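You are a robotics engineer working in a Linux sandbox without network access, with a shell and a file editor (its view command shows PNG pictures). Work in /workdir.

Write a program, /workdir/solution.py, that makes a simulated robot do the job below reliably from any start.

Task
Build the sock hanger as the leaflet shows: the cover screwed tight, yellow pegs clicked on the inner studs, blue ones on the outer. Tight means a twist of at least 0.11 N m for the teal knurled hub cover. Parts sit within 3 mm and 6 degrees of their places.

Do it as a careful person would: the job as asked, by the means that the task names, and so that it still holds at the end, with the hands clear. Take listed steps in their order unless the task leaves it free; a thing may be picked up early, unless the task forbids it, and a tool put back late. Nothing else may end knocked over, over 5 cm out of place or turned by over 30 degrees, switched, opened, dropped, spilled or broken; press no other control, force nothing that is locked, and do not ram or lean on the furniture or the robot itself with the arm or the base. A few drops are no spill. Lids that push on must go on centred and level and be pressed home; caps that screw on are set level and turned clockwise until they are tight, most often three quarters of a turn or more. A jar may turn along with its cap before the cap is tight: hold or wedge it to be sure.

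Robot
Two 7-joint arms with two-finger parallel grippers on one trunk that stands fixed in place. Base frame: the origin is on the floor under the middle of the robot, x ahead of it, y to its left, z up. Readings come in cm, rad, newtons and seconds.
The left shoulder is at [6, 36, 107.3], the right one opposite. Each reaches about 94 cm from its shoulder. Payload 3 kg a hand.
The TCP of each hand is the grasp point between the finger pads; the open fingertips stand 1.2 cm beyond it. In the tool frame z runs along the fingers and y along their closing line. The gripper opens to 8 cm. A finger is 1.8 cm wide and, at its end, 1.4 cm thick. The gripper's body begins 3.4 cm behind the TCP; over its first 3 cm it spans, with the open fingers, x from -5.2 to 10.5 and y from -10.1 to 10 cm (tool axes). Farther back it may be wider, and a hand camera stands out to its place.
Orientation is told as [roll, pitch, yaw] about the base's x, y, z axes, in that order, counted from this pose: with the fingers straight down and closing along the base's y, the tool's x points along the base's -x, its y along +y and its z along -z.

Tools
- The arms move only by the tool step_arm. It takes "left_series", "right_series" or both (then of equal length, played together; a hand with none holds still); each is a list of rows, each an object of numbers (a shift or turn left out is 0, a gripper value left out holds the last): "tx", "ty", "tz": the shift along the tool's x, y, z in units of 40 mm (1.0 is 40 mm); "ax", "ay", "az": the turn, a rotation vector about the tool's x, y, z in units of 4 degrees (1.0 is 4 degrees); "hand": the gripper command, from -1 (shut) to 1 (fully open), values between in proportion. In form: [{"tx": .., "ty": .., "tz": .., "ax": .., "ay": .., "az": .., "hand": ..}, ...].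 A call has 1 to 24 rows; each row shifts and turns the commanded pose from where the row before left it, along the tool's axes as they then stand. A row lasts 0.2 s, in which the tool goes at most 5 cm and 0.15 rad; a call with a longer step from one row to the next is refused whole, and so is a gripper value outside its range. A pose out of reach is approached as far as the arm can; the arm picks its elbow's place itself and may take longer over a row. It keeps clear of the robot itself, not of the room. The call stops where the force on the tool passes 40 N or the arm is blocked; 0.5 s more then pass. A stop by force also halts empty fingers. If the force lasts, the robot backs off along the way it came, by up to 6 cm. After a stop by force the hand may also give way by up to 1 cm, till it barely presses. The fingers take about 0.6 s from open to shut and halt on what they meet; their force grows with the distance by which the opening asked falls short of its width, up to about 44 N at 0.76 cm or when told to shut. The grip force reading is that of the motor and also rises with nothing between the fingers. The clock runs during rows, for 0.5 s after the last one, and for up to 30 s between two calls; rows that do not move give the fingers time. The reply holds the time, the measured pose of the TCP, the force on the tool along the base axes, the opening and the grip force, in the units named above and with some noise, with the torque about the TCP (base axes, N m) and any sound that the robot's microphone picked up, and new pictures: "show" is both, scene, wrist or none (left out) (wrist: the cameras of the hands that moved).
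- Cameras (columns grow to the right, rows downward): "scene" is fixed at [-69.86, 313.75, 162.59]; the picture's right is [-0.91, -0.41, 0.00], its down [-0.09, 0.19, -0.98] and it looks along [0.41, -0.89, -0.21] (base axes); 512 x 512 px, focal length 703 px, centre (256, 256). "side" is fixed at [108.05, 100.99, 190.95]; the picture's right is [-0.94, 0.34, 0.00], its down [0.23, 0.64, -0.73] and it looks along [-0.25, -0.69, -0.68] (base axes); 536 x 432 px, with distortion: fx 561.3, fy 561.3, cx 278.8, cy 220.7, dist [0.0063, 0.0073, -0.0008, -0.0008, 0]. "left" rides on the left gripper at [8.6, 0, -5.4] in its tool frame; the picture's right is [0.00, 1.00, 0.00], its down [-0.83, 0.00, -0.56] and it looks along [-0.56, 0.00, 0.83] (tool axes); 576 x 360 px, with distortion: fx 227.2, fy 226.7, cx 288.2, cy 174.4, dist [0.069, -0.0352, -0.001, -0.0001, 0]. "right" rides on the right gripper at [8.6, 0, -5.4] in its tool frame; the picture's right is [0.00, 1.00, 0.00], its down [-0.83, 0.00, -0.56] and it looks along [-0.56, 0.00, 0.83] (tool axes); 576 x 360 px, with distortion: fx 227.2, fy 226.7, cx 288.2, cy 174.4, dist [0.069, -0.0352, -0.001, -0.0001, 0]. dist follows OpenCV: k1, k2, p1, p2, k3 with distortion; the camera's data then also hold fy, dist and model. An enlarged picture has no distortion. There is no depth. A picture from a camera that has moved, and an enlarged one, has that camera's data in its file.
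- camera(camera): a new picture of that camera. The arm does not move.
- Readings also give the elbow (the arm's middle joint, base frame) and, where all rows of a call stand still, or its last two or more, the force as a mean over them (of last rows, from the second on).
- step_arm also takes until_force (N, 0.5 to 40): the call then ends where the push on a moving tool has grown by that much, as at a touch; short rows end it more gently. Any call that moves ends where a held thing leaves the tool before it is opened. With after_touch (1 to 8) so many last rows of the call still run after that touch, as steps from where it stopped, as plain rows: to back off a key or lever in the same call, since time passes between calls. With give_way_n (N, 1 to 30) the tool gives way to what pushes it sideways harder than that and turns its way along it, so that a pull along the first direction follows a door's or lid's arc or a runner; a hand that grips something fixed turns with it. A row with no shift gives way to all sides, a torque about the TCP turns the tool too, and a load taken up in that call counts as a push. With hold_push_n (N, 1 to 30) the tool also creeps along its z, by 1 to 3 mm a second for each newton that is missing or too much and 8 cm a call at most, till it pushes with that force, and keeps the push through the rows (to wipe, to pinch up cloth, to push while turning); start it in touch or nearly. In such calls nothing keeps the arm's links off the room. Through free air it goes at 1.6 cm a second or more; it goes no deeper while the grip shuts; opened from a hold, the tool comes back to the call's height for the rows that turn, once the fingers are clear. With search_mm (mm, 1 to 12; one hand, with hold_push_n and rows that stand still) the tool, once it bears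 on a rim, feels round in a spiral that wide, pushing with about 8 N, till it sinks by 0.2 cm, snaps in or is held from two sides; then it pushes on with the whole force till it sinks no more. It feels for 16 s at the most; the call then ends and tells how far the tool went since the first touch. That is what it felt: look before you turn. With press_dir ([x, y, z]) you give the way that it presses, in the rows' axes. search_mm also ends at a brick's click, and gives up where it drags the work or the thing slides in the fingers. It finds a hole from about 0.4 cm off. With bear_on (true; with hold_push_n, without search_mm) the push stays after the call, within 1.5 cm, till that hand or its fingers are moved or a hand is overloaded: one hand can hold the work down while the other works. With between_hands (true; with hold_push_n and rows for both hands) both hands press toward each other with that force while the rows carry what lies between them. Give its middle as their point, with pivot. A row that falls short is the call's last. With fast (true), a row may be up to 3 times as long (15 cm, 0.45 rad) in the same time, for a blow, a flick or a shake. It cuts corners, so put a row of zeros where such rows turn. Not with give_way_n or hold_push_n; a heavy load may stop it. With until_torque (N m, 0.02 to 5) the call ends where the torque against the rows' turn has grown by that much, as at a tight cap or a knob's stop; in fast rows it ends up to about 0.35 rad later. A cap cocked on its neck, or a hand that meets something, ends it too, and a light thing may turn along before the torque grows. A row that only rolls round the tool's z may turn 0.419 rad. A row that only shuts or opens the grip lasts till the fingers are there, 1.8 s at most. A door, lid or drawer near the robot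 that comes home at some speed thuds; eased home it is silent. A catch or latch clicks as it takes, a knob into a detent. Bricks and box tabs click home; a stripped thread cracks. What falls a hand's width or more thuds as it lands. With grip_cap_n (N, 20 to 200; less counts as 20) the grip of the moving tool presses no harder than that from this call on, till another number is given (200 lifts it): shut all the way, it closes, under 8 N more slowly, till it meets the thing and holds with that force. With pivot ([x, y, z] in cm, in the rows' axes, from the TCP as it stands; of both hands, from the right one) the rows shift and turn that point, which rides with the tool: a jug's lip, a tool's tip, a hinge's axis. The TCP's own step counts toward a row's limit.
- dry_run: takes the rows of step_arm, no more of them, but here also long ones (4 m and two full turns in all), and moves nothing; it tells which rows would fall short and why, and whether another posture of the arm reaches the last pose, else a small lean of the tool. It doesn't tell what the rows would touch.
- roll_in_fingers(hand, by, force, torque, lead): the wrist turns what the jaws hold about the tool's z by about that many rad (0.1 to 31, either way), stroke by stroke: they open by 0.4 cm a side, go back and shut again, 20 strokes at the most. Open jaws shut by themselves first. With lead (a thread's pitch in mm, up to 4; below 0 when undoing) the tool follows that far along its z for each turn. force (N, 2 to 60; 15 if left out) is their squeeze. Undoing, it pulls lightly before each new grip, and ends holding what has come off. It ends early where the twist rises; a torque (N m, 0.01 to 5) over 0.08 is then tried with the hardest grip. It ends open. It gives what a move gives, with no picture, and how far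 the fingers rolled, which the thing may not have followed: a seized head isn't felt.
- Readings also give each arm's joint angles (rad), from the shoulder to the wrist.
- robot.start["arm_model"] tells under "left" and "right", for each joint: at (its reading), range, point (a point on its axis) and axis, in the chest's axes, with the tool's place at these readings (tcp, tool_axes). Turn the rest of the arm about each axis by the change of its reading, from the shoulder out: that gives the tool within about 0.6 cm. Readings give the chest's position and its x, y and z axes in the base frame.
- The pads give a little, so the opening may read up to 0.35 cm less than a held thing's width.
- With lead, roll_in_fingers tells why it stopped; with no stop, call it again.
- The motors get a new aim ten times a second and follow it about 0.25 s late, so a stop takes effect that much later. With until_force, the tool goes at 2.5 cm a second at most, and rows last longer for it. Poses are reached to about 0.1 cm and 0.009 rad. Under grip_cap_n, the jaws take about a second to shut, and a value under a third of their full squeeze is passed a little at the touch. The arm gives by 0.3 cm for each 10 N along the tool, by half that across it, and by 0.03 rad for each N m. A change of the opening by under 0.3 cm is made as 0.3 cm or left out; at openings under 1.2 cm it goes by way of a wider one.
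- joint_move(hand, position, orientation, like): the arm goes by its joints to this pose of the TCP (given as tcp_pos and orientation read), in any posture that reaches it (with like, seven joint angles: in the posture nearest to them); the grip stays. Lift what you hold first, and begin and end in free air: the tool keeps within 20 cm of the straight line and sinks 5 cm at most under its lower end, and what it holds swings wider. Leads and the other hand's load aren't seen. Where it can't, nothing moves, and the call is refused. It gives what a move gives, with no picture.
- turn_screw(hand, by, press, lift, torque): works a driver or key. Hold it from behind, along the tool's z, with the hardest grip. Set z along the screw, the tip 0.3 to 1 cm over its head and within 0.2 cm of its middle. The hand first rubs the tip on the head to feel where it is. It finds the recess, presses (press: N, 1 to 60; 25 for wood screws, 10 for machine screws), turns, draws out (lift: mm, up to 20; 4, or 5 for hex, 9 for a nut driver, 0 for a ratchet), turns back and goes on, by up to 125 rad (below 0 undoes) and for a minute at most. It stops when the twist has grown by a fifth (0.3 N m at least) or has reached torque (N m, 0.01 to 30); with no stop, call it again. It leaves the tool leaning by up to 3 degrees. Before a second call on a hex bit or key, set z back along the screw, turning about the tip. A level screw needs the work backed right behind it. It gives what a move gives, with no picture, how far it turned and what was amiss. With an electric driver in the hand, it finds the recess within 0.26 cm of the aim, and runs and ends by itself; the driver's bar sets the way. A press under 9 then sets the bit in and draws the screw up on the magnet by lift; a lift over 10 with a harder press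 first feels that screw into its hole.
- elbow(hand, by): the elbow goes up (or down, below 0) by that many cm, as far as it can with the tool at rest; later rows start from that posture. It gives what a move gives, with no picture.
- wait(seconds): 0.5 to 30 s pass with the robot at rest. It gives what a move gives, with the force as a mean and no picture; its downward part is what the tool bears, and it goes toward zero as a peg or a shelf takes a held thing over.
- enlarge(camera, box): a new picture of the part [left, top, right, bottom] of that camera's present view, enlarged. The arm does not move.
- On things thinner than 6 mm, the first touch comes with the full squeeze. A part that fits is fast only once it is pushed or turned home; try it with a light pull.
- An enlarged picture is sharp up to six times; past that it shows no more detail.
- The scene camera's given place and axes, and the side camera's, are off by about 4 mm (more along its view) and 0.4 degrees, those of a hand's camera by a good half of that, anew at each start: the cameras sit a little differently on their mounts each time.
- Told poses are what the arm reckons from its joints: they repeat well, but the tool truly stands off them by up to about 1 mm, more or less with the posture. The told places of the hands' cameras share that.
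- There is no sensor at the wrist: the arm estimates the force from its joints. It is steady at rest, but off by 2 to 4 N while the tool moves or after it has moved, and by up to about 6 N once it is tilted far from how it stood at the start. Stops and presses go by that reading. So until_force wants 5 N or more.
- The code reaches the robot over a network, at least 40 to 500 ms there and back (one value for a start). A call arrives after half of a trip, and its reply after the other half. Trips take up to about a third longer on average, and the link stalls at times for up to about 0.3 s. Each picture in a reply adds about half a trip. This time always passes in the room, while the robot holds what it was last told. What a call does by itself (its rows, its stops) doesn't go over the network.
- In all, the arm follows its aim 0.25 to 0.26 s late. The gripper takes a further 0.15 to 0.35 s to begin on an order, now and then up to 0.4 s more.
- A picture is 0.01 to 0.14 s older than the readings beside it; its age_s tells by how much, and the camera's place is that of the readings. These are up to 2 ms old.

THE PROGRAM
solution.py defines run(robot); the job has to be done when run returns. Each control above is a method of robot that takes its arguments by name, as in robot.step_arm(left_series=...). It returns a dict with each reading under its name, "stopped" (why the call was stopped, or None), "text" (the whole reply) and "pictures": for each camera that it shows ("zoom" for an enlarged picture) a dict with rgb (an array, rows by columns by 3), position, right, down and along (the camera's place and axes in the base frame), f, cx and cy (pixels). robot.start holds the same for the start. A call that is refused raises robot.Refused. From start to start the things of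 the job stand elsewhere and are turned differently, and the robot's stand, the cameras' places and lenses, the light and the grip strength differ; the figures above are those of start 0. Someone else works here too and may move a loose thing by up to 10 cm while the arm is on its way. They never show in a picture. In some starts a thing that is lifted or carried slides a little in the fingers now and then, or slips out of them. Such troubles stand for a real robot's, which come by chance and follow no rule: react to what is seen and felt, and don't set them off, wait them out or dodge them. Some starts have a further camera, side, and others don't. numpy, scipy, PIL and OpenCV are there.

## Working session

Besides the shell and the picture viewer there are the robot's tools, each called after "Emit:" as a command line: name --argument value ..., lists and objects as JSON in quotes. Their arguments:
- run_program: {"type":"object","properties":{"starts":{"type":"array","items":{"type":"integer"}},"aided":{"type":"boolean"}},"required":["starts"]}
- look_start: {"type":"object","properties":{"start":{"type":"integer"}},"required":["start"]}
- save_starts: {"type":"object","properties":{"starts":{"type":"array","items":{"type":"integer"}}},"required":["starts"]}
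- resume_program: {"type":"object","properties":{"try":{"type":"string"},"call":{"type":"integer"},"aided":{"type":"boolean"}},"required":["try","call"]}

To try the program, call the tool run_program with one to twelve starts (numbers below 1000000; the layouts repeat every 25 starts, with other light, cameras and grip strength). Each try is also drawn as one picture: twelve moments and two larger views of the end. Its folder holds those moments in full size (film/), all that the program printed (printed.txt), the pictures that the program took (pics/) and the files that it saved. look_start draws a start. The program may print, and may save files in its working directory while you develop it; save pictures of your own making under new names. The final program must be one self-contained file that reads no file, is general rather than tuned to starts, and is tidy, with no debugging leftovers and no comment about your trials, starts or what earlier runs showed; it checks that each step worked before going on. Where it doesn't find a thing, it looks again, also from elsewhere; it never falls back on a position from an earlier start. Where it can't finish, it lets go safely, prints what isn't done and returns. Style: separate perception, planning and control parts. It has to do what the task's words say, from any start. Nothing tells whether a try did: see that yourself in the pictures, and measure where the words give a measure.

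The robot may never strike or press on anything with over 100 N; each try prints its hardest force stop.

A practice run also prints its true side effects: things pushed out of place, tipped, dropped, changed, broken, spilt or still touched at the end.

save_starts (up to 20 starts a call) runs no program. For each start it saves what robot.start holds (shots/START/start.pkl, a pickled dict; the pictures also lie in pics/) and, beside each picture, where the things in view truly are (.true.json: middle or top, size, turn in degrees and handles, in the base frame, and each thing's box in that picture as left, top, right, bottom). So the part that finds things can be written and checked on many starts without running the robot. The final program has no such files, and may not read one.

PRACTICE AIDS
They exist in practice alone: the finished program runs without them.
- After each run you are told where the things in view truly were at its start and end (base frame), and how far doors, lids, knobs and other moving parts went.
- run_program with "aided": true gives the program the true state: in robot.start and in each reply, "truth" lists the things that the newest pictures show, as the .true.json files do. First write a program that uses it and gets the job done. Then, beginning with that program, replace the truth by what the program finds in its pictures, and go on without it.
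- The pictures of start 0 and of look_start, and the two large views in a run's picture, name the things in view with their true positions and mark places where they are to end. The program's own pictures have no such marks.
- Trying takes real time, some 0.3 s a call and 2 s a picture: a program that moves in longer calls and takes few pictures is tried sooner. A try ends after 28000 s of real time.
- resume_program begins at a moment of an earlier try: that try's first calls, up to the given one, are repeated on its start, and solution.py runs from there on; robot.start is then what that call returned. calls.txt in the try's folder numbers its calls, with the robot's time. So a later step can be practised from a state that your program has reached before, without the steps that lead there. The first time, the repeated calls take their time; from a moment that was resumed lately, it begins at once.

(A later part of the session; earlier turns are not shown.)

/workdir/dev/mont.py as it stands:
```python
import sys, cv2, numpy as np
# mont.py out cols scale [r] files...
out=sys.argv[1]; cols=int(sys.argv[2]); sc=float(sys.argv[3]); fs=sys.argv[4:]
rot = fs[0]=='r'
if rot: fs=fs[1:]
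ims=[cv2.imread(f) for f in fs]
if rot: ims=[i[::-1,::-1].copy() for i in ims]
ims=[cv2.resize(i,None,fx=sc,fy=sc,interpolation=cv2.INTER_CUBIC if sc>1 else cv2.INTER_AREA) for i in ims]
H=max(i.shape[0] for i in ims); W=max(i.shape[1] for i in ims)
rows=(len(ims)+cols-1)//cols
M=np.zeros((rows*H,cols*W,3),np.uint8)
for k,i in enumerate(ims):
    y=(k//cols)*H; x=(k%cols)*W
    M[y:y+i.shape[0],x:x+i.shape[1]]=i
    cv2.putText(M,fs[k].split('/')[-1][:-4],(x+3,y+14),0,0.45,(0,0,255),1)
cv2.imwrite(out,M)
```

Emit:
run_program --starts '[823,824,825,826,827,828,829,830,831,832,833,834]'

```text
start 823: the program ran to its end; ended at 1212 s after 635 calls; force stops 0; side effects: none; picture: runs/038_start823/film.png
truly, at the start (base frame, cm): teal hanger hub middle [82.8, 0.5, 75.3], turned -87.0 degrees; white hanger arm middle [56.6, 27.4, 75.1], turned -84.0 degrees; white hanger arm middle [63.1, 25.0, 75.1], turned -80.0 degrees; white hanger arm middle [69.1, 23.8, 75.1], turned -104.0 degrees; white hanger arm middle [76.4, 31.1, 75.1], turned -101.0 degrees; white hanger arm middle [89.0, 22.1, 75.1], turned -95.0 degrees; white hanger arm middle [83.3, 25.2, 75.1], turned -96.0 degrees; teal knurled hub cover middle [62.7, -24.3, 75.0], turned -64.0 degrees; yellow hanger peg middle [72.6, -12.3, 78.0], turned -84.0 degrees; yellow hanger peg middle [79.7, -26.6, 78.0], turned -84.0 degrees; yellow hanger peg middle [73.7, -22.2, 78.0], turned -84.0 degrees; yellow hanger peg middle [78.6, -16.6, 78.0], turned -84.0 degrees; yellow hanger peg middle [84.1, -16.0, 78.0], turned -84.0 degrees; yellow hanger peg middle [84.6, -21.0, 78.0], turned -84.0 degrees; blue hanger peg middle [73.1, -17.2, 78.0], turned -84.0 degrees; blue hanger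 peg middle [74.2, -27.2, 78.0], turned -84.0 degrees
truly, at the end (base frame, cm): teal hanger hub middle [65.5, 12.0, 75.3], turned 33.0 degrees; white hanger arm middle [67.5, 17.1, 75.1], turned 93.0 degrees; white hanger arm middle [75.9, 4.0, 75.1], turned -28.0 degrees; white hanger arm middle [75.5, 13.0, 75.1], turned 33.0 degrees; white hanger arm middle [59.9, 12.2, 75.1], turned 153.0 degrees; white hanger arm middle [60.4, 3.3, 75.1], turned -148.0 degrees; white hanger arm middle [68.3, -0.8, 75.1], turned -88.0 degrees; teal knurled hub cover middle [68.0, 8.1, 76.4], turned -160.0 degrees; yellow hanger peg middle [75.4, 12.9, 78.6], turned 33.0 degrees; yellow hanger peg middle [68.3, -0.7, 78.6], turned 92.0 degrees; yellow hanger peg middle [67.5, 17.0, 78.6], turned 92.0 degrees; yellow hanger peg middle [75.7, 4.1, 78.6], turned -28.0 degrees; yellow hanger peg middle [60.1, 12.1, 78.6], turned 153.0 degrees; yellow hanger peg middle [60.5, 3.4, 78.6], turned -149.0 degrees; blue hanger peg middle [80.2, 16.0, 78.6], turned -147.0 degrees; blue hanger peg middle [55.6, 0.3, 78.6], turned -148.0 degrees
The sock hanger is built.

start 824: the program ran to its end; ended at 1211 s after 713 calls; force stops 0; side effects: none; picture: runs/038_start824/film.png
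truly, at the start (base frame, cm): teal hanger hub middle [76.2, 5.3, 75.3], turned -120.0 degrees; white hanger arm middle [56.7, 22.5, 75.1], turned -95.0 degrees; white hanger arm middle [63.7, 30.0, 75.1], turned -87.0 degrees; white hanger arm middle [69.8, 25.0, 75.1], turned -103.0 degrees; white hanger arm middle [75.2, 30.4, 75.1], turned -88.0 degrees; white hanger arm middle [89.3, 30.6, 75.1], turned -95.0 degrees; white hanger arm middle [82.1, 35.0, 75.1], turned -92.0 degrees; teal knurled hub cover middle [63.5, -15.1, 75.0], turned -89.0 degrees; yellow hanger peg middle [72.4, -19.5, 78.0], turned -69.0 degrees; yellow hanger peg middle [83.0, -31.5, 78.0], turned -69.0 degrees; yellow hanger peg middle [76.1, -28.8, 78.0], turned -69.0 degrees; yellow hanger peg middle [79.4, -22.2, 78.0], turned -69.0 degrees; yellow hanger peg middle [84.5, -20.2, 78.0], turned -69.0 degrees; yellow hanger peg middle [86.3, -24.8, 78.0], turned -69.0 degrees; blue hanger peg middle [74.2, -24.2, 78.0], turned -69.0 degrees; blue hanger peg middle [77.9, -33.5, 78.0], turned -69.0 degrees
truly, at the end (base frame, cm): teal hanger hub middle [71.3, 10.0, 75.3], turned -31.0 degrees; white hanger arm middle [68.8, -2.9, 75.1], turned -90.0 degrees; white hanger arm middle [76.9, 10.4, 75.1], turned 29.0 degrees; white hanger arm middle [76.8, 1.5, 75.1], turned -30.0 degrees; white hanger arm middle [69.1, 15.1, 75.1], turned 89.0 degrees; white hanger arm middle [61.3, 10.7, 75.1], turned 149.0 degrees; white hanger arm middle [61.0, 1.7, 75.1], turned -151.0 degrees; teal knurled hub cover middle [69.0, 6.1, 76.4], turned 82.0 degrees; yellow hanger peg middle [61.2, 1.8, 78.6], turned 30.0 degrees; yellow hanger peg middle [76.7, 10.3, 78.6], turned 29.0 degrees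; yellow hanger peg middle [68.8, -2.7, 78.6], turned 89.0 degrees; yellow hanger peg middle [76.6, 1.6, 78.6], turned -31.0 degrees; yellow hanger peg middle [61.4, 10.6, 78.6], turned -32.0 degrees; yellow hanger peg middle [69.1, 14.9, 78.6], turned 89.0 degrees; blue hanger peg middle [81.8, 13.1, 78.6], turned 28.0 degrees; blue hanger peg middle [56.2, -1.1, 78.6], turned -151.0 degrees
The sock hanger is built.

start 825: the program ran to its end; ended at 1112 s after 603 calls; force stops 0; side effects: none; picture: runs/038_start825/film.png
truly, at the start (base frame, cm): teal hanger hub middle [77.4, 3.6, 75.3], turned -72.0 degrees; white hanger arm middle [62.2, 22.3, 75.1], turned -91.0 degrees; white hanger arm middle [66.2, 24.1, 75.1], turned -82.0 degrees; white hanger arm middle [71.2, 25.5, 75.1], turned -82.0 degrees; white hanger arm middle [75.8, 24.6, 75.1], turned -97.0 degrees; white hanger arm middle [91.2, 29.2, 75.1], turned -103.0 degrees; white hanger arm middle [84.1, 30.8, 75.1], turned -79.0 degrees; teal knurled hub cover middle [59.2, -28.6, 75.0], turned -84.0 degrees; yellow hanger peg middle [70.8, -27.6, 78.0], turned -62.0 degrees; yellow hanger peg middle [82.6, -38.3, 78.0], turned -62.0 degrees; yellow hanger peg middle [75.4, -36.5, 78.0], turned -62.0 degrees; yellow hanger peg middle [78.0, -29.5, 78.0], turned -62.0 degrees; yellow hanger peg middle [82.8, -26.9, 78.0], turned -62.0 degrees; yellow hanger peg middle [85.2, -31.3, 78.0], turned -62.0 degrees; blue hanger peg middle [73.1, -32.1, 78.0], turned -62.0 degrees; blue hanger peg middle [77.8, -40.9, 78.0], turned -62.0 degrees
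truly, at the end (base frame, cm): teal hanger hub middle [69.8, 5.8, 75.3], turned -34.0 degrees; white hanger arm middle [59.8, 7.0, 75.1], turned 146.0 degrees; white hanger arm middle [75.3, 6.1, 75.1], turned 27.0 degrees; white hanger arm middle [66.7, -7.0, 75.1], turned -93.0 degrees; white hanger arm middle [59.2, -2.0, 75.1], turned -153.0 degrees; white hanger arm middle [67.9, 11.0, 75.1], turned 86.0 degrees; white hanger arm middle [74.7, -3.0, 75.1], turned -33.0 degrees; teal knurled hub cover middle [67.3, 2.0, 76.4], turned 47.0 degrees; yellow hanger peg middle [74.6, -2.9, 78.6], turned -33.0 degrees; yellow hanger peg middle [67.8, 10.8, 78.6], turned -94.0 degrees; yellow hanger peg middle [66.7, -6.8, 78.6], turned -93.0 degrees; yellow hanger peg middle [59.9, 6.9, 78.6], turned -34.0 degrees; yellow hanger peg middle [75.2, 6.0, 78.6], turned 27.0 degrees; yellow hanger peg middle [59.4, -2.0, 78.6], turned 26.0 degrees; blue hanger peg middle [68.2, 16.6, 78.6], turned 87.0 degrees; blue hanger peg middle [66.3, -12.6, 78.6], turned 87.0 degrees
Looking the table over again: the hub part is not where it was.
Looking the table over again: the arm part is not in the jaws.
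Looking the table over again: the hub part is not in the jaws.
The sock hanger is built.

start 826: the program ran to its end; ended at 1149 s after 694 calls; force stops 0; side effects: none; picture: runs/038_start826/film.png
truly, at the start (base frame, cm): teal hanger hub middle [73.0, 1.2, 75.3], turned -71.0 degrees; white hanger arm middle [58.4, 32.1, 75.1], turned -90.0 degrees; white hanger arm middle [66.9, 30.7, 75.1], turned -86.0 degrees; white hanger arm middle [70.9, 32.3, 75.1], turned -89.0 degrees; white hanger arm middle [74.7, 26.9, 75.1], turned -92.0 degrees; white hanger arm middle [79.7, 31.7, 75.1], turned -97.0 degrees; white hanger arm middle [88.4, 17.4, 75.1], turned -76.0 degrees; teal knurled hub cover middle [60.8, -23.4, 75.0], turned -73.0 degrees; yellow hanger peg middle [74.5, -11.9, 78.0], turned -90.0 degrees; yellow hanger peg middle [79.9, -26.9, 78.0], turned -90.0 degrees; yellow hanger peg middle [74.4, -21.9, 78.0], turned -90.0 degrees; yellow hanger peg middle [79.9, -16.9, 78.0], turned -90.0 degrees; yellow hanger peg middle [85.4, -17.0, 78.0], turned -90.0 degrees; yellow hanger peg middle [85.4, -22.0, 78.0], turned -90.0 degrees; blue hanger peg middle [74.4, -16.9, 78.0], turned -90.0 degrees; blue hanger peg middle [74.4, -26.9, 78.0], turned -90.0 degrees
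truly, at the end (base frame, cm): teal hanger hub middle [69.3, 12.1, 75.3], turned -29.0 degrees; white hanger arm middle [59.4, 3.4, 75.1], turned -149.0 degrees; white hanger arm middle [67.3, -0.9, 75.1], turned -88.0 degrees; white hanger arm middle [74.8, 12.8, 75.1], turned 31.0 degrees; white hanger arm middle [75.0, 3.8, 75.1], turned -28.0 degrees; white hanger arm middle [66.8, 17.1, 75.1], turned 92.0 degrees; white hanger arm middle [59.2, 12.5, 75.1], turned 151.0 degrees; teal knurled hub cover middle [67.1, 8.1, 76.4], turned 120.0 degrees; yellow hanger peg middle [74.8, 3.9, 78.6], turned -28.0 degrees; yellow hanger peg middle [59.6, 3.5, 78.6], turned 31.0 degrees; yellow hanger peg middle [74.6, 12.7, 78.6], turned -148.0 degrees; yellow hanger peg middle [59.4, 12.4, 78.6], turned -29.0 degrees; yellow hanger peg middle [66.8, 16.9, 78.6], turned -88.0 degrees; yellow hanger peg middle [67.3, -0.7, 78.6], turned -88.0 degrees; blue hanger peg middle [67.4, -6.5, 78.6], turned -88.0 degrees; blue hanger peg middle [79.9, 1.1, 78.6], turned -28.0 degrees
Looking the table over again: the arm part is not where it was.
Looking the table over again: the yellow part is not in the jaws.
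Looking the table over again: the blue part is not in the jaws.
The sock hanger is built.

start 827: the program ran to its end; ended at 1212 s after 673 calls; force stops 0; side effects: none; picture: runs/038_start827/film.png
truly, at the start (base frame, cm): teal hanger hub middle [70.1, -2.1, 75.3], turned -113.0 degrees; white hanger arm middle [62.2, 31.3, 75.1], turned -90.0 degrees; white hanger arm middle [60.4, 15.6, 75.1], turned -86.0 degrees; white hanger arm middle [71.9, 24.0, 75.1], turned -87.0 degrees; white hanger arm middle [76.5, 27.8, 75.1], turned -84.0 degrees; white hanger arm middle [91.4, 22.4, 75.1], turned -75.0 degrees; white hanger arm middle [80.9, 21.8, 75.1], turned -86.0 degrees; teal knurled hub cover middle [61.8, -22.5, 75.0], turned -67.0 degrees; yellow hanger peg middle [73.6, -24.4, 78.0], turned -90.0 degrees; yellow hanger peg middle [79.0, -39.5, 78.0], turned -90.0 degrees; yellow hanger peg middle [73.5, -34.4, 78.0], turned -90.0 degrees; yellow hanger peg middle [79.1, -29.5, 78.0], turned -90.0 degrees; yellow hanger peg middle [84.6, -29.5, 78.0], turned -90.0 degrees; yellow hanger peg middle [84.5, -34.5, 78.0], turned -90.0 degrees; blue hanger peg middle [73.6, -29.4, 78.0], turned -90.0 degrees; blue hanger peg middle [73.5, -39.4, 78.0], turned -90.0 degrees
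truly, at the end (base frame, cm): teal hanger hub middle [71.6, 1.8, 75.3], turned -93.0 degrees; white hanger arm middle [59.6, 7.0, 75.1], turned 146.0 degrees; white hanger arm middle [66.7, -7.0, 75.1], turned -92.0 degrees; white hanger arm middle [59.0, -2.1, 75.1], turned -153.0 degrees; white hanger arm middle [75.0, 6.1, 75.1], turned 27.0 degrees; white hanger arm middle [67.5, 11.0, 75.1], turned 87.0 degrees; white hanger arm middle [74.6, -2.9, 75.1], turned -33.0 degrees; teal knurled hub cover middle [67.0, 2.0, 76.4], turned 74.0 degrees; yellow hanger peg middle [66.7, -6.8, 78.6], turned -92.0 degrees; yellow hanger peg middle [74.4, -2.8, 78.6], turned -33.0 degrees; yellow hanger peg middle [67.5, 10.8, 78.6], turned -95.0 degrees; yellow hanger peg middle [59.7, 6.9, 78.6], turned -34.0 degrees; yellow hanger peg middle [59.2, -2.0, 78.6], turned -153.0 degrees; yellow hanger peg middle [74.9, 6.0, 78.6], turned 26.0 degrees; blue hanger peg middle [66.4, -12.6, 78.6], turned -93.0 degrees; blue hanger peg middle [79.3, -6.0, 78.6], turned -33.0 degrees
The sock hanger is built.

start 828: the program ran to its end; ended at 1471 s after 712 calls; force stops 0; side effects: none; picture: runs/038_start828/film.png
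truly, at the start (base frame, cm): teal hanger hub middle [68.4, -0.1, 75.3], turned -88.0 degrees; white hanger arm middle [59.3, 22.8, 75.1], turned -68.0 degrees; white hanger arm middle [66.8, 26.3, 75.1], turned -95.0 degrees; white hanger arm middle [71.6, 29.3, 75.1], turned -93.0 degrees; white hanger arm middle [75.0, 31.0, 75.1], turned -90.0 degrees; white hanger arm middle [93.0, 25.2, 75.1], turned -68.0 degrees; white hanger arm middle [85.6, 26.6, 75.1], turned -75.0 degrees; teal knurled hub cover middle [59.8, -22.3, 75.0], turned -105.0 degrees; yellow hanger peg middle [77.0, -13.4, 78.0], turned -110.0 degrees; yellow hanger peg middle [76.9, -29.3, 78.0], turned -110.0 degrees; yellow hanger peg middle [73.5, -22.7, 78.0], turned -110.0 degrees; yellow hanger peg middle [80.4, -20.0, 78.0], turned -110.0 degrees; yellow hanger peg middle [85.6, -21.9, 78.0], turned -110.0 degrees; yellow hanger peg middle [83.8, -26.6, 78.0], turned -110.0 degrees; blue hanger peg middle [75.2, -18.1, 78.0], turned -110.0 degrees; blue hanger peg middle [71.8, -27.4, 78.0], turned -110.0 degrees
truly, at the end (base frame, cm): teal hanger hub middle [64.3, 7.4, 75.3], turned 85.0 degrees; white hanger arm middle [69.6, 16.1, 75.1], turned 86.0 degrees; white hanger arm middle [77.1, 10.9, 75.1], turned 24.0 degrees; white hanger arm middle [61.5, 12.1, 75.1], turned 146.0 degrees; white hanger arm middle [60.7, 3.2, 75.1], turned -154.0 degrees; white hanger arm middle [76.3, 1.9, 75.1], turned -35.0 degrees; white hanger arm middle [68.2, -1.9, 75.1], turned -95.0 degrees; teal knurled hub cover middle [68.9, 7.1, 76.4], turned -159.0 degrees; yellow hanger peg middle [69.6, 15.9, 78.6], turned 86.0 degrees; yellow hanger peg middle [76.1, 2.0, 78.6], turned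 146.0 degrees; yellow hanger peg middle [61.7, 12.0, 78.6], turned 145.0 degrees; yellow hanger peg middle [76.9, 10.8, 78.6], turned 25.0 degrees; yellow hanger peg middle [68.2, -1.7, 78.6], turned 85.0 degrees; yellow hanger peg middle [60.9, 3.3, 78.6], turned -154.0 degrees; blue hanger peg middle [56.9, 15.3, 78.6], turned 145.0 degrees; blue hanger peg middle [55.7, 0.8, 78.6], turned -155.0 degrees
The sock hanger is built.

start 829: the program ran to its end; ended at 1077 s after 605 calls; force stops 0; side effects: none; picture: runs/038_start829/film.png
truly, at the start (base frame, cm): teal hanger hub middle [75.3, -6.0, 75.3], turned -80.0 degrees; white hanger arm middle [55.3, 26.0, 75.1], turned -84.0 degrees; white hanger arm middle [64.9, 29.7, 75.1], turned -94.0 degrees; white hanger arm middle [70.8, 21.5, 75.1], turned -88.0 degrees; white hanger arm middle [76.3, 25.6, 75.1], turned -95.0 degrees; white hanger arm middle [81.3, 32.0, 75.1], turned -87.0 degrees; white hanger arm middle [87.2, 21.2, 75.1], turned -98.0 degrees; teal knurled hub cover middle [63.2, -21.0, 75.0], turned -80.0 degrees; yellow hanger peg middle [77.8, -19.7, 78.0], turned -99.0 degrees; yellow hanger peg middle [80.9, -35.4, 78.0], turned -99.0 degrees; yellow hanger peg middle [76.3, -29.6, 78.0], turned -99.0 degrees; yellow hanger peg middle [82.5, -25.5, 78.0], turned -99.0 degrees; yellow hanger peg middle [87.9, -26.4, 78.0], turned -99.0 degrees; yellow hanger peg middle [87.1, -31.3, 78.0], turned -99.0 degrees; blue hanger peg middle [77.0, -24.7, 78.0], turned -99.0 degrees; blue hanger peg middle [75.5, -34.6, 78.0], turned -99.0 degrees
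truly, at the end (base frame, cm): teal hanger hub middle [64.7, -2.1, 75.3], turned 150.0 degrees; white hanger arm middle [59.2, -2.5, 75.1], turned -150.0 degrees; white hanger arm middle [67.0, -7.1, 75.1], turned -90.0 degrees; white hanger arm middle [59.2, 6.3, 75.1], turned 150.0 degrees; white hanger arm middle [67.1, 10.9, 75.1], turned 90.0 degrees; white hanger arm middle [74.8, 6.4, 75.1], turned 30.0 degrees; white hanger arm middle [74.9, -2.6, 75.1], turned -29.0 degrees; teal knurled hub cover middle [67.0, 1.9, 76.4], turned -67.0 degrees; yellow hanger peg middle [59.3, 6.2, 78.6], turned 151.0 degrees; yellow hanger peg middle [59.4, -2.4, 78.6], turned -150.0 degrees; yellow hanger peg middle [74.6, 6.3, 78.6], turned -151.0 degrees; yellow hanger peg middle [67.0, -6.9, 78.6], turned 90.0 degrees; yellow hanger peg middle [67.1, 10.7, 78.6], turned -90.0 degrees; yellow hanger peg middle [74.7, -2.6, 78.6], turned 151.0 degrees; blue hanger peg middle [54.3, -5.3, 78.6], turned -150.0 degrees; blue hanger peg middle [67.0, -12.7, 78.6], turned -89.0 degrees
The sock hanger is built.

start 830: the program ran to its end; ended at 1240 s after 702 calls; force stops 0; side effects: none; picture: runs/038_start830/film.png
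truly, at the start (base frame, cm): teal hanger hub middle [79.1, -0.5, 75.3], turned -82.0 degrees; white hanger arm middle [57.6, 32.6, 75.1], turned -86.0 degrees; white hanger arm middle [64.0, 24.4, 75.1], turned -83.0 degrees; white hanger arm middle [71.6, 22.8, 75.1], turned -94.0 degrees; white hanger arm middle [76.5, 29.7, 75.1], turned -93.0 degrees; white hanger arm middle [90.4, 23.5, 75.1], turned -92.0 degrees; white hanger arm middle [83.0, 30.3, 75.1], turned -89.0 degrees; teal knurled hub cover middle [60.5, -30.1, 75.0], turned -82.0 degrees; yellow hanger peg middle [70.7, -19.7, 78.0], turned -51.0 degrees; yellow hanger peg middle [84.4, -28.0, 78.0], turned -51.0 degrees; yellow hanger peg middle [77.0, -27.5, 78.0], turned -51.0 degrees; yellow hanger peg middle [78.1, -20.2, 78.0], turned -51.0 degrees; yellow hanger peg middle [82.4, -16.7, 78.0], turned -51.0 degrees; yellow hanger peg middle [85.6, -20.6, 78.0], turned -51.0 degrees; blue hanger peg middle [73.9, -23.6, 78.0], turned -51.0 degrees; blue hanger peg middle [80.1, -31.4, 78.0], turned -51.0 degrees
truly, at the end (base frame, cm): teal hanger hub middle [62.2, 3.8, 75.3], turned 93.0 degrees; white hanger arm middle [59.3, -0.9, 75.1], turned -147.0 degrees; white hanger arm middle [74.4, 8.9, 75.1], turned 33.0 degrees; white hanger arm middle [66.4, 13.0, 75.1], turned 93.0 degrees; white hanger arm middle [58.9, 8.2, 75.1], turned 153.0 degrees; white hanger arm middle [67.3, -5.0, 75.1], turned -87.0 degrees; white hanger arm middle [74.8, -0.2, 75.1], turned -28.0 degrees; teal knurled hub cover middle [66.8, 4.0, 76.4], turned -130.0 degrees; yellow hanger peg middle [59.0, 8.1, 78.6], turned 153.0 degrees; yellow hanger peg middle [59.5, -0.8, 78.6], turned -147.0 degrees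; yellow hanger peg middle [66.4, 12.8, 78.6], turned 92.0 degrees; yellow hanger peg middle [74.7, -0.1, 78.6], turned 153.0 degrees; yellow hanger peg middle [67.2, -4.8, 78.6], turned 93.0 degrees; yellow hanger peg middle [74.2, 8.8, 78.6], turned 32.0 degrees; blue hanger peg middle [53.9, 10.7, 78.6], turned 153.0 degrees; blue hanger peg middle [54.6, -3.9, 78.6], turned -148.0 degrees
The sock hanger is built.

start 831: the program ran to its end; ended at 1091 s after 633 calls; force stops 0; side effects: none; picture: runs/038_start831/film.png
truly, at the start (base frame, cm): teal hanger hub middle [76.1, -2.8, 75.3], turned -120.0 degrees; white hanger arm middle [57.3, 22.4, 75.1], turned -83.0 degrees; white hanger arm middle [63.6, 28.8, 75.1], turned -106.0 degrees; white hanger arm middle [69.7, 30.1, 75.1], turned -84.0 degrees; white hanger arm middle [75.5, 27.9, 75.1], turned -78.0 degrees; white hanger arm middle [80.8, 30.3, 75.1], turned -92.0 degrees; white hanger arm middle [85.5, 30.5, 75.1], turned -90.0 degrees; teal knurled hub cover middle [59.8, -23.1, 75.0], turned -58.0 degrees; yellow hanger peg middle [71.6, -26.2, 78.0], turned -82.0 degrees; yellow hanger peg middle [79.2, -40.3, 78.0], turned -82.0 degrees; yellow hanger peg middle [73.1, -36.1, 78.0], turned -82.0 degrees; yellow hanger peg middle [77.8, -30.4, 78.0], turned -82.0 degrees; yellow hanger peg middle [83.2, -29.6, 78.0], turned -82.0 degrees; yellow hanger peg middle [84.0, -34.5, 78.0], turned -82.0 degrees; blue hanger peg middle [72.4, -31.1, 78.0], turned -82.0 degrees; blue hanger peg middle [73.8, -41.0, 78.0], turned -82.0 degrees
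truly, at the end (base frame, cm): teal hanger hub middle [62.6, 2.1, 75.3], turned 89.0 degrees; white hanger arm middle [67.2, 11.0, 75.1], turned 89.0 degrees; white hanger arm middle [75.0, 6.4, 75.1], turned 29.0 degrees; white hanger arm middle [74.9, -2.5, 75.1], turned -30.0 degrees; white hanger arm middle [59.5, 6.6, 75.1], turned 150.0 degrees; white hanger arm middle [59.3, -2.4, 75.1], turned -150.0 degrees; white hanger arm middle [67.0, -7.0, 75.1], turned -91.0 degrees; teal knurled hub cover middle [67.2, 2.0, 76.4], turned -95.0 degrees; yellow hanger peg middle [74.7, -2.4, 78.6], turned 150.0 degrees; yellow hanger peg middle [59.5, -2.3, 78.6], turned -151.0 degrees; yellow hanger peg middle [67.2, 10.8, 78.6], turned 91.0 degrees; yellow hanger peg middle [59.6, 6.5, 78.6], turned 150.0 degrees; yellow hanger peg middle [67.0, -6.8, 78.6], turned 90.0 degrees; yellow hanger peg middle [74.8, 6.3, 78.6], turned -150.0 degrees; blue hanger peg middle [67.3, 16.6, 78.6], turned -90.0 degrees; blue hanger peg middle [54.5, -5.1, 78.6], turned -150.0 degrees
Looking the table over again: the arm part is not where it was.
Looking the table over again: the arm part is not in the jaws.
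The sock hanger is built.

start 832: the program ran to its end; ended at 1098 s after 606 calls; force stops 0; side effects: none; picture: runs/038_start832/film.png
truly, at the start (base frame, cm): teal hanger hub middle [77.6, 4.7, 75.3], turned -82.0 degrees; white hanger arm middle [59.2, 26.2, 75.1], turned -87.0 degrees; white hanger arm middle [65.5, 20.0, 75.1], turned -107.0 degrees; white hanger arm middle [71.1, 33.4, 75.1], turned -91.0 degrees; white hanger arm middle [74.5, 33.3, 75.1], turned -89.0 degrees; white hanger arm middle [91.3, 28.1, 75.1], turned -83.0 degrees; white hanger arm middle [79.7, 24.2, 75.1], turned -74.0 degrees; teal knurled hub cover middle [59.9, -22.2, 75.0], turned -69.0 degrees; yellow hanger peg middle [72.4, -17.7, 78.0], turned -88.0 degrees; yellow hanger peg middle [78.4, -32.5, 78.0], turned -88.0 degrees; yellow hanger peg middle [72.7, -27.7, 78.0], turned -88.0 degrees; yellow hanger peg middle [78.0, -22.5, 78.0], turned -88.0 degrees; yellow hanger peg middle [83.5, -22.3, 78.0], turned -88.0 degrees; yellow hanger peg middle [83.7, -27.3, 78.0], turned -88.0 degrees; blue hanger peg middle [72.5, -22.7, 78.0], turned -88.0 degrees; blue hanger peg middle [72.9, -32.7, 78.0], turned -88.0 degrees
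truly, at the end (base frame, cm): teal hanger hub middle [65.7, 0.2, 75.3], turned 151.0 degrees; white hanger arm middle [67.8, 13.2, 75.1], turned 91.0 degrees; white hanger arm middle [60.1, 8.6, 75.1], turned 150.0 degrees; white hanger arm middle [68.2, -4.8, 75.1], turned -88.0 degrees; white hanger arm middle [75.6, 8.9, 75.1], turned 31.0 degrees; white hanger arm middle [75.8, -0.1, 75.1], turned -29.0 degrees; white hanger arm middle [60.3, -0.4, 75.1], turned -148.0 degrees; teal knurled hub cover middle [68.0, 4.2, 76.4], turned -45.0 degrees; yellow hanger peg middle [75.5, 8.7, 78.6], turned -148.0 degrees; yellow hanger peg middle [60.4, -0.3, 78.6], turned -149.0 degrees; yellow hanger peg middle [67.8, 13.0, 78.6], turned -89.0 degrees; yellow hanger peg middle [60.3, 8.5, 78.6], turned 152.0 degrees; yellow hanger peg middle [75.7, 0.0, 78.6], turned 153.0 degrees; yellow hanger peg middle [68.2, -4.6, 78.6], turned -88.0 degrees; blue hanger peg middle [67.7, 18.8, 78.6], turned 91.0 degrees; blue hanger peg middle [55.3, 11.4, 78.6], turned 150.0 degrees
The sock hanger is built.

start 833: the program ran to its end; ended at 982 s after 570 calls; force stops 0; side effects: none; picture: runs/038_start833/film.png
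truly, at the start (base frame, cm): teal hanger hub middle [72.7, 5.6, 75.3], turned -113.0 degrees; white hanger arm middle [57.2, 22.8, 75.1], turned -104.0 degrees; white hanger arm middle [63.0, 29.8, 75.1], turned -81.0 degrees; white hanger arm middle [69.8, 26.0, 75.1], turned -90.0 degrees; white hanger arm middle [74.4, 23.8, 75.1], turned -87.0 degrees; white hanger arm middle [79.5, 32.7, 75.1], turned -91.0 degrees; white hanger arm middle [84.7, 32.3, 75.1], turned -110.0 degrees; teal knurled hub cover middle [65.0, -15.0, 75.0], turned -70.0 degrees; yellow hanger peg middle [76.2, -23.7, 78.0], turned -90.0 degrees; yellow hanger peg middle [81.8, -38.7, 78.0], turned -90.0 degrees; yellow hanger peg middle [76.3, -33.7, 78.0], turned -90.0 degrees; yellow hanger peg middle [81.8, -28.7, 78.0], turned -90.0 degrees; yellow hanger peg middle [87.3, -28.7, 78.0], turned -90.0 degrees; yellow hanger peg middle [87.3, -33.7, 78.0], turned -90.0 degrees; blue hanger peg middle [76.3, -28.7, 78.0], turned -90.0 degrees; blue hanger peg middle [76.3, -38.7, 78.0], turned -90.0 degrees
truly, at the end (base frame, cm): teal hanger hub middle [64.6, 6.3, 75.3], turned 87.0 degrees; white hanger arm middle [61.6, 11.0, 75.1], turned 146.0 degrees; white hanger arm middle [61.2, 1.9, 75.1], turned -152.0 degrees; white hanger arm middle [77.2, 10.1, 75.1], turned 27.0 degrees; white hanger arm middle [69.5, 15.0, 75.1], turned 88.0 degrees; white hanger arm middle [76.7, 1.1, 75.1], turned -33.0 degrees; white hanger arm middle [68.7, -2.9, 75.1], turned -92.0 degrees; teal knurled hub cover middle [69.1, 6.0, 76.4], turned -141.0 degrees; yellow hanger peg middle [69.5, 14.8, 78.6], turned 88.0 degrees; yellow hanger peg middle [76.6, 1.2, 78.6], turned 148.0 degrees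; yellow hanger peg middle [61.8, 10.8, 78.6], turned 146.0 degrees; yellow hanger peg middle [77.0, 10.0, 78.6], turned 27.0 degrees; yellow hanger peg middle [68.7, -2.7, 78.6], turned 87.0 degrees; yellow hanger peg middle [61.3, 2.0, 78.6], turned -152.0 degrees; blue hanger peg middle [69.7, 20.6, 78.6], turned 88.0 degrees; blue hanger peg middle [56.2, -0.8, 78.6], turned -152.0 degrees
The sock hanger is built.

start 834: the program ran to its end; ended at 1117 s after 637 calls; force stops 0; side effects: none; picture: runs/038_start834/film.png
truly, at the start (base frame, cm): teal hanger hub middle [80.7, 5.2, 75.3], turned -111.0 degrees; white hanger arm middle [59.2, 16.8, 75.1], turned -72.0 degrees; white hanger arm middle [62.4, 32.4, 75.1], turned -81.0 degrees; white hanger arm middle [70.1, 31.0, 75.1], turned -98.0 degrees; white hanger arm middle [76.4, 28.4, 75.1], turned -87.0 degrees; white hanger arm middle [91.2, 27.0, 75.1], turned -77.0 degrees; white hanger arm middle [84.1, 28.9, 75.1], turned -87.0 degrees; teal knurled hub cover middle [60.2, -24.3, 75.0], turned -114.0 degrees; yellow hanger peg middle [72.3, -18.7, 78.0], turned -76.0 degrees; yellow hanger peg middle [81.3, -31.9, 78.0], turned -76.0 degrees; yellow hanger peg middle [74.8, -28.4, 78.0], turned -76.0 degrees; yellow hanger peg middle [78.9, -22.2, 78.0], turned -76.0 degrees; yellow hanger peg middle [84.2, -20.9, 78.0], turned -76.0 degrees; yellow hanger peg middle [85.4, -25.7, 78.0], turned -76.0 degrees; blue hanger peg middle [73.5, -23.6, 78.0], turned -76.0 degrees; blue hanger peg middle [76.0, -33.3, 78.0], turned -76.0 degrees
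truly, at the end (base frame, cm): teal hanger hub middle [71.8, 2.1, 75.3], turned -86.0 degrees; white hanger arm middle [67.8, -7.2, 75.1], turned -85.0 degrees; white hanger arm middle [74.6, 6.8, 75.1], turned 34.0 degrees; white hanger arm middle [75.3, -2.1, 75.1], turned -26.0 degrees; white hanger arm middle [59.7, -3.3, 75.1], turned -146.0 degrees; white hanger arm middle [66.5, 10.7, 75.1], turned 95.0 degrees; white hanger arm middle [59.1, 5.7, 75.1], turned 154.0 degrees; teal knurled hub cover middle [67.2, 1.8, 76.4], turned 30.0 degrees; yellow hanger peg middle [59.3, 5.6, 78.6], turned -26.0 degrees; yellow hanger peg middle [74.5, 6.7, 78.6], turned 34.0 degrees; yellow hanger peg middle [67.8, -7.0, 78.6], turned -86.0 degrees; yellow hanger peg middle [75.1, -2.1, 78.6], turned -26.0 degrees; yellow hanger peg middle [66.5, 10.5, 78.6], turned -84.0 degrees; yellow hanger peg middle [59.9, -3.2, 78.6], turned 34.0 degrees; blue hanger peg middle [68.2, -12.8, 78.6], turned 94.0 degrees; blue hanger peg middle [79.2, 10.0, 78.6], turned 34.0 degrees
The sock hanger is built.
```

```bash
cd /workdir && md5sum solution.py && python3 -m py_compile solution.py && F=$(for s in runs/038_*; do ls $s/pics/*_zoom.png | sort -t/ -k4 -n | tail -13 | head -1; done); echo $F; python3 dev/mont.py /tmp/m3.png 3 1.0 $F
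```

```text
c31d059b52f4aa345af44582849975d2  solution.py
runs/038_start823/pics/661_zoom.png runs/038_start824/pics/740_zoom.png runs/038_start825/pics/625_zoom.png runs/038_start826/pics/718_zoom.png runs/038_start827/pics/700_zoom.png runs/038_start828/pics/741_zoom.png runs/038_start829/pics/630_zoom.png runs/038_start830/pics/729_zoom.png runs/038_start831/pics/656_zoom.png runs/038_start832/pics/629_zoom.png runs/038_start833/pics/593_zoom.png runs/038_start834/pics/661_zoom.png
```

View /tmp/m3.png

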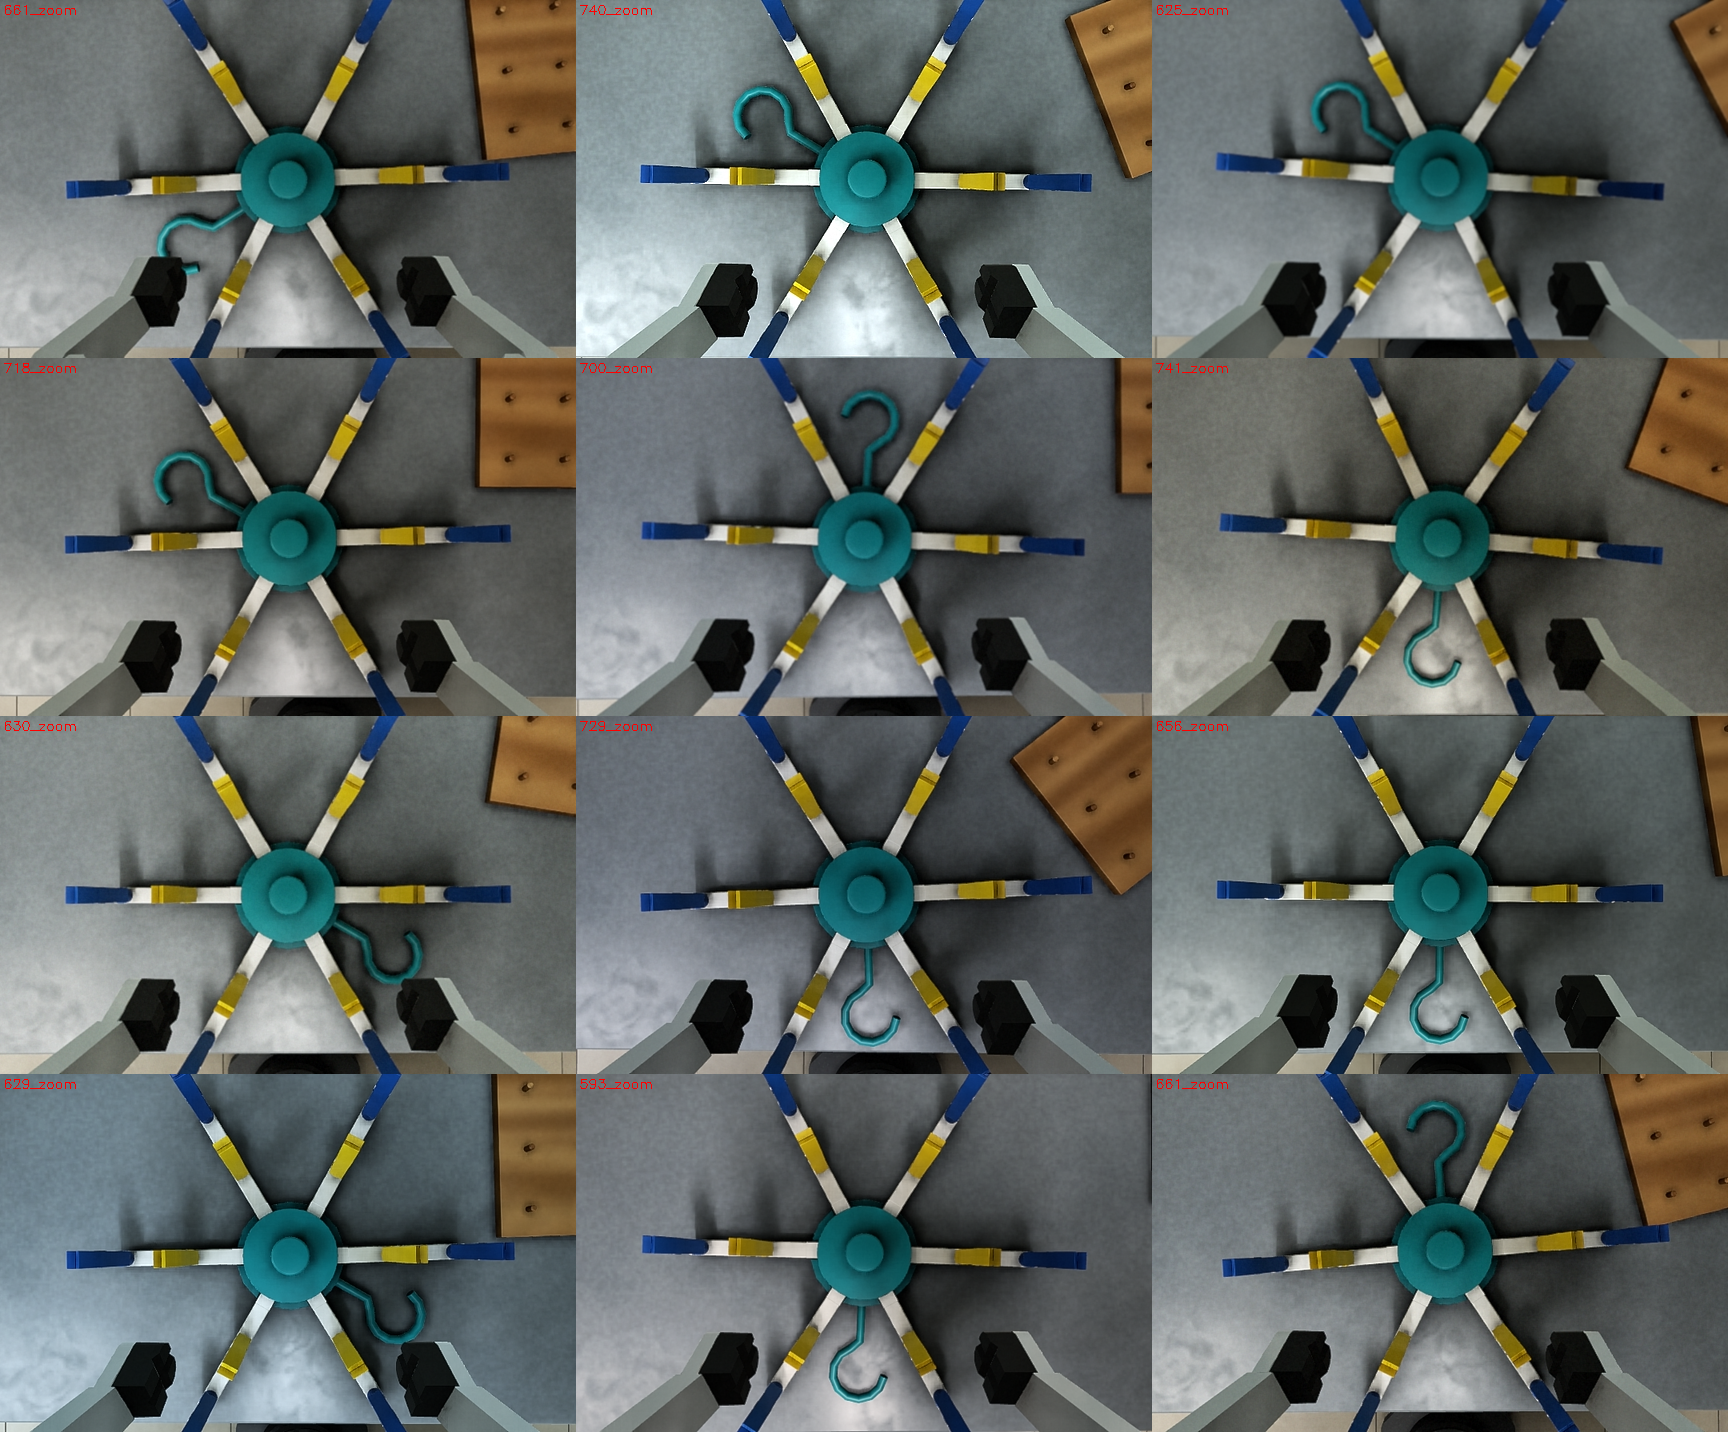

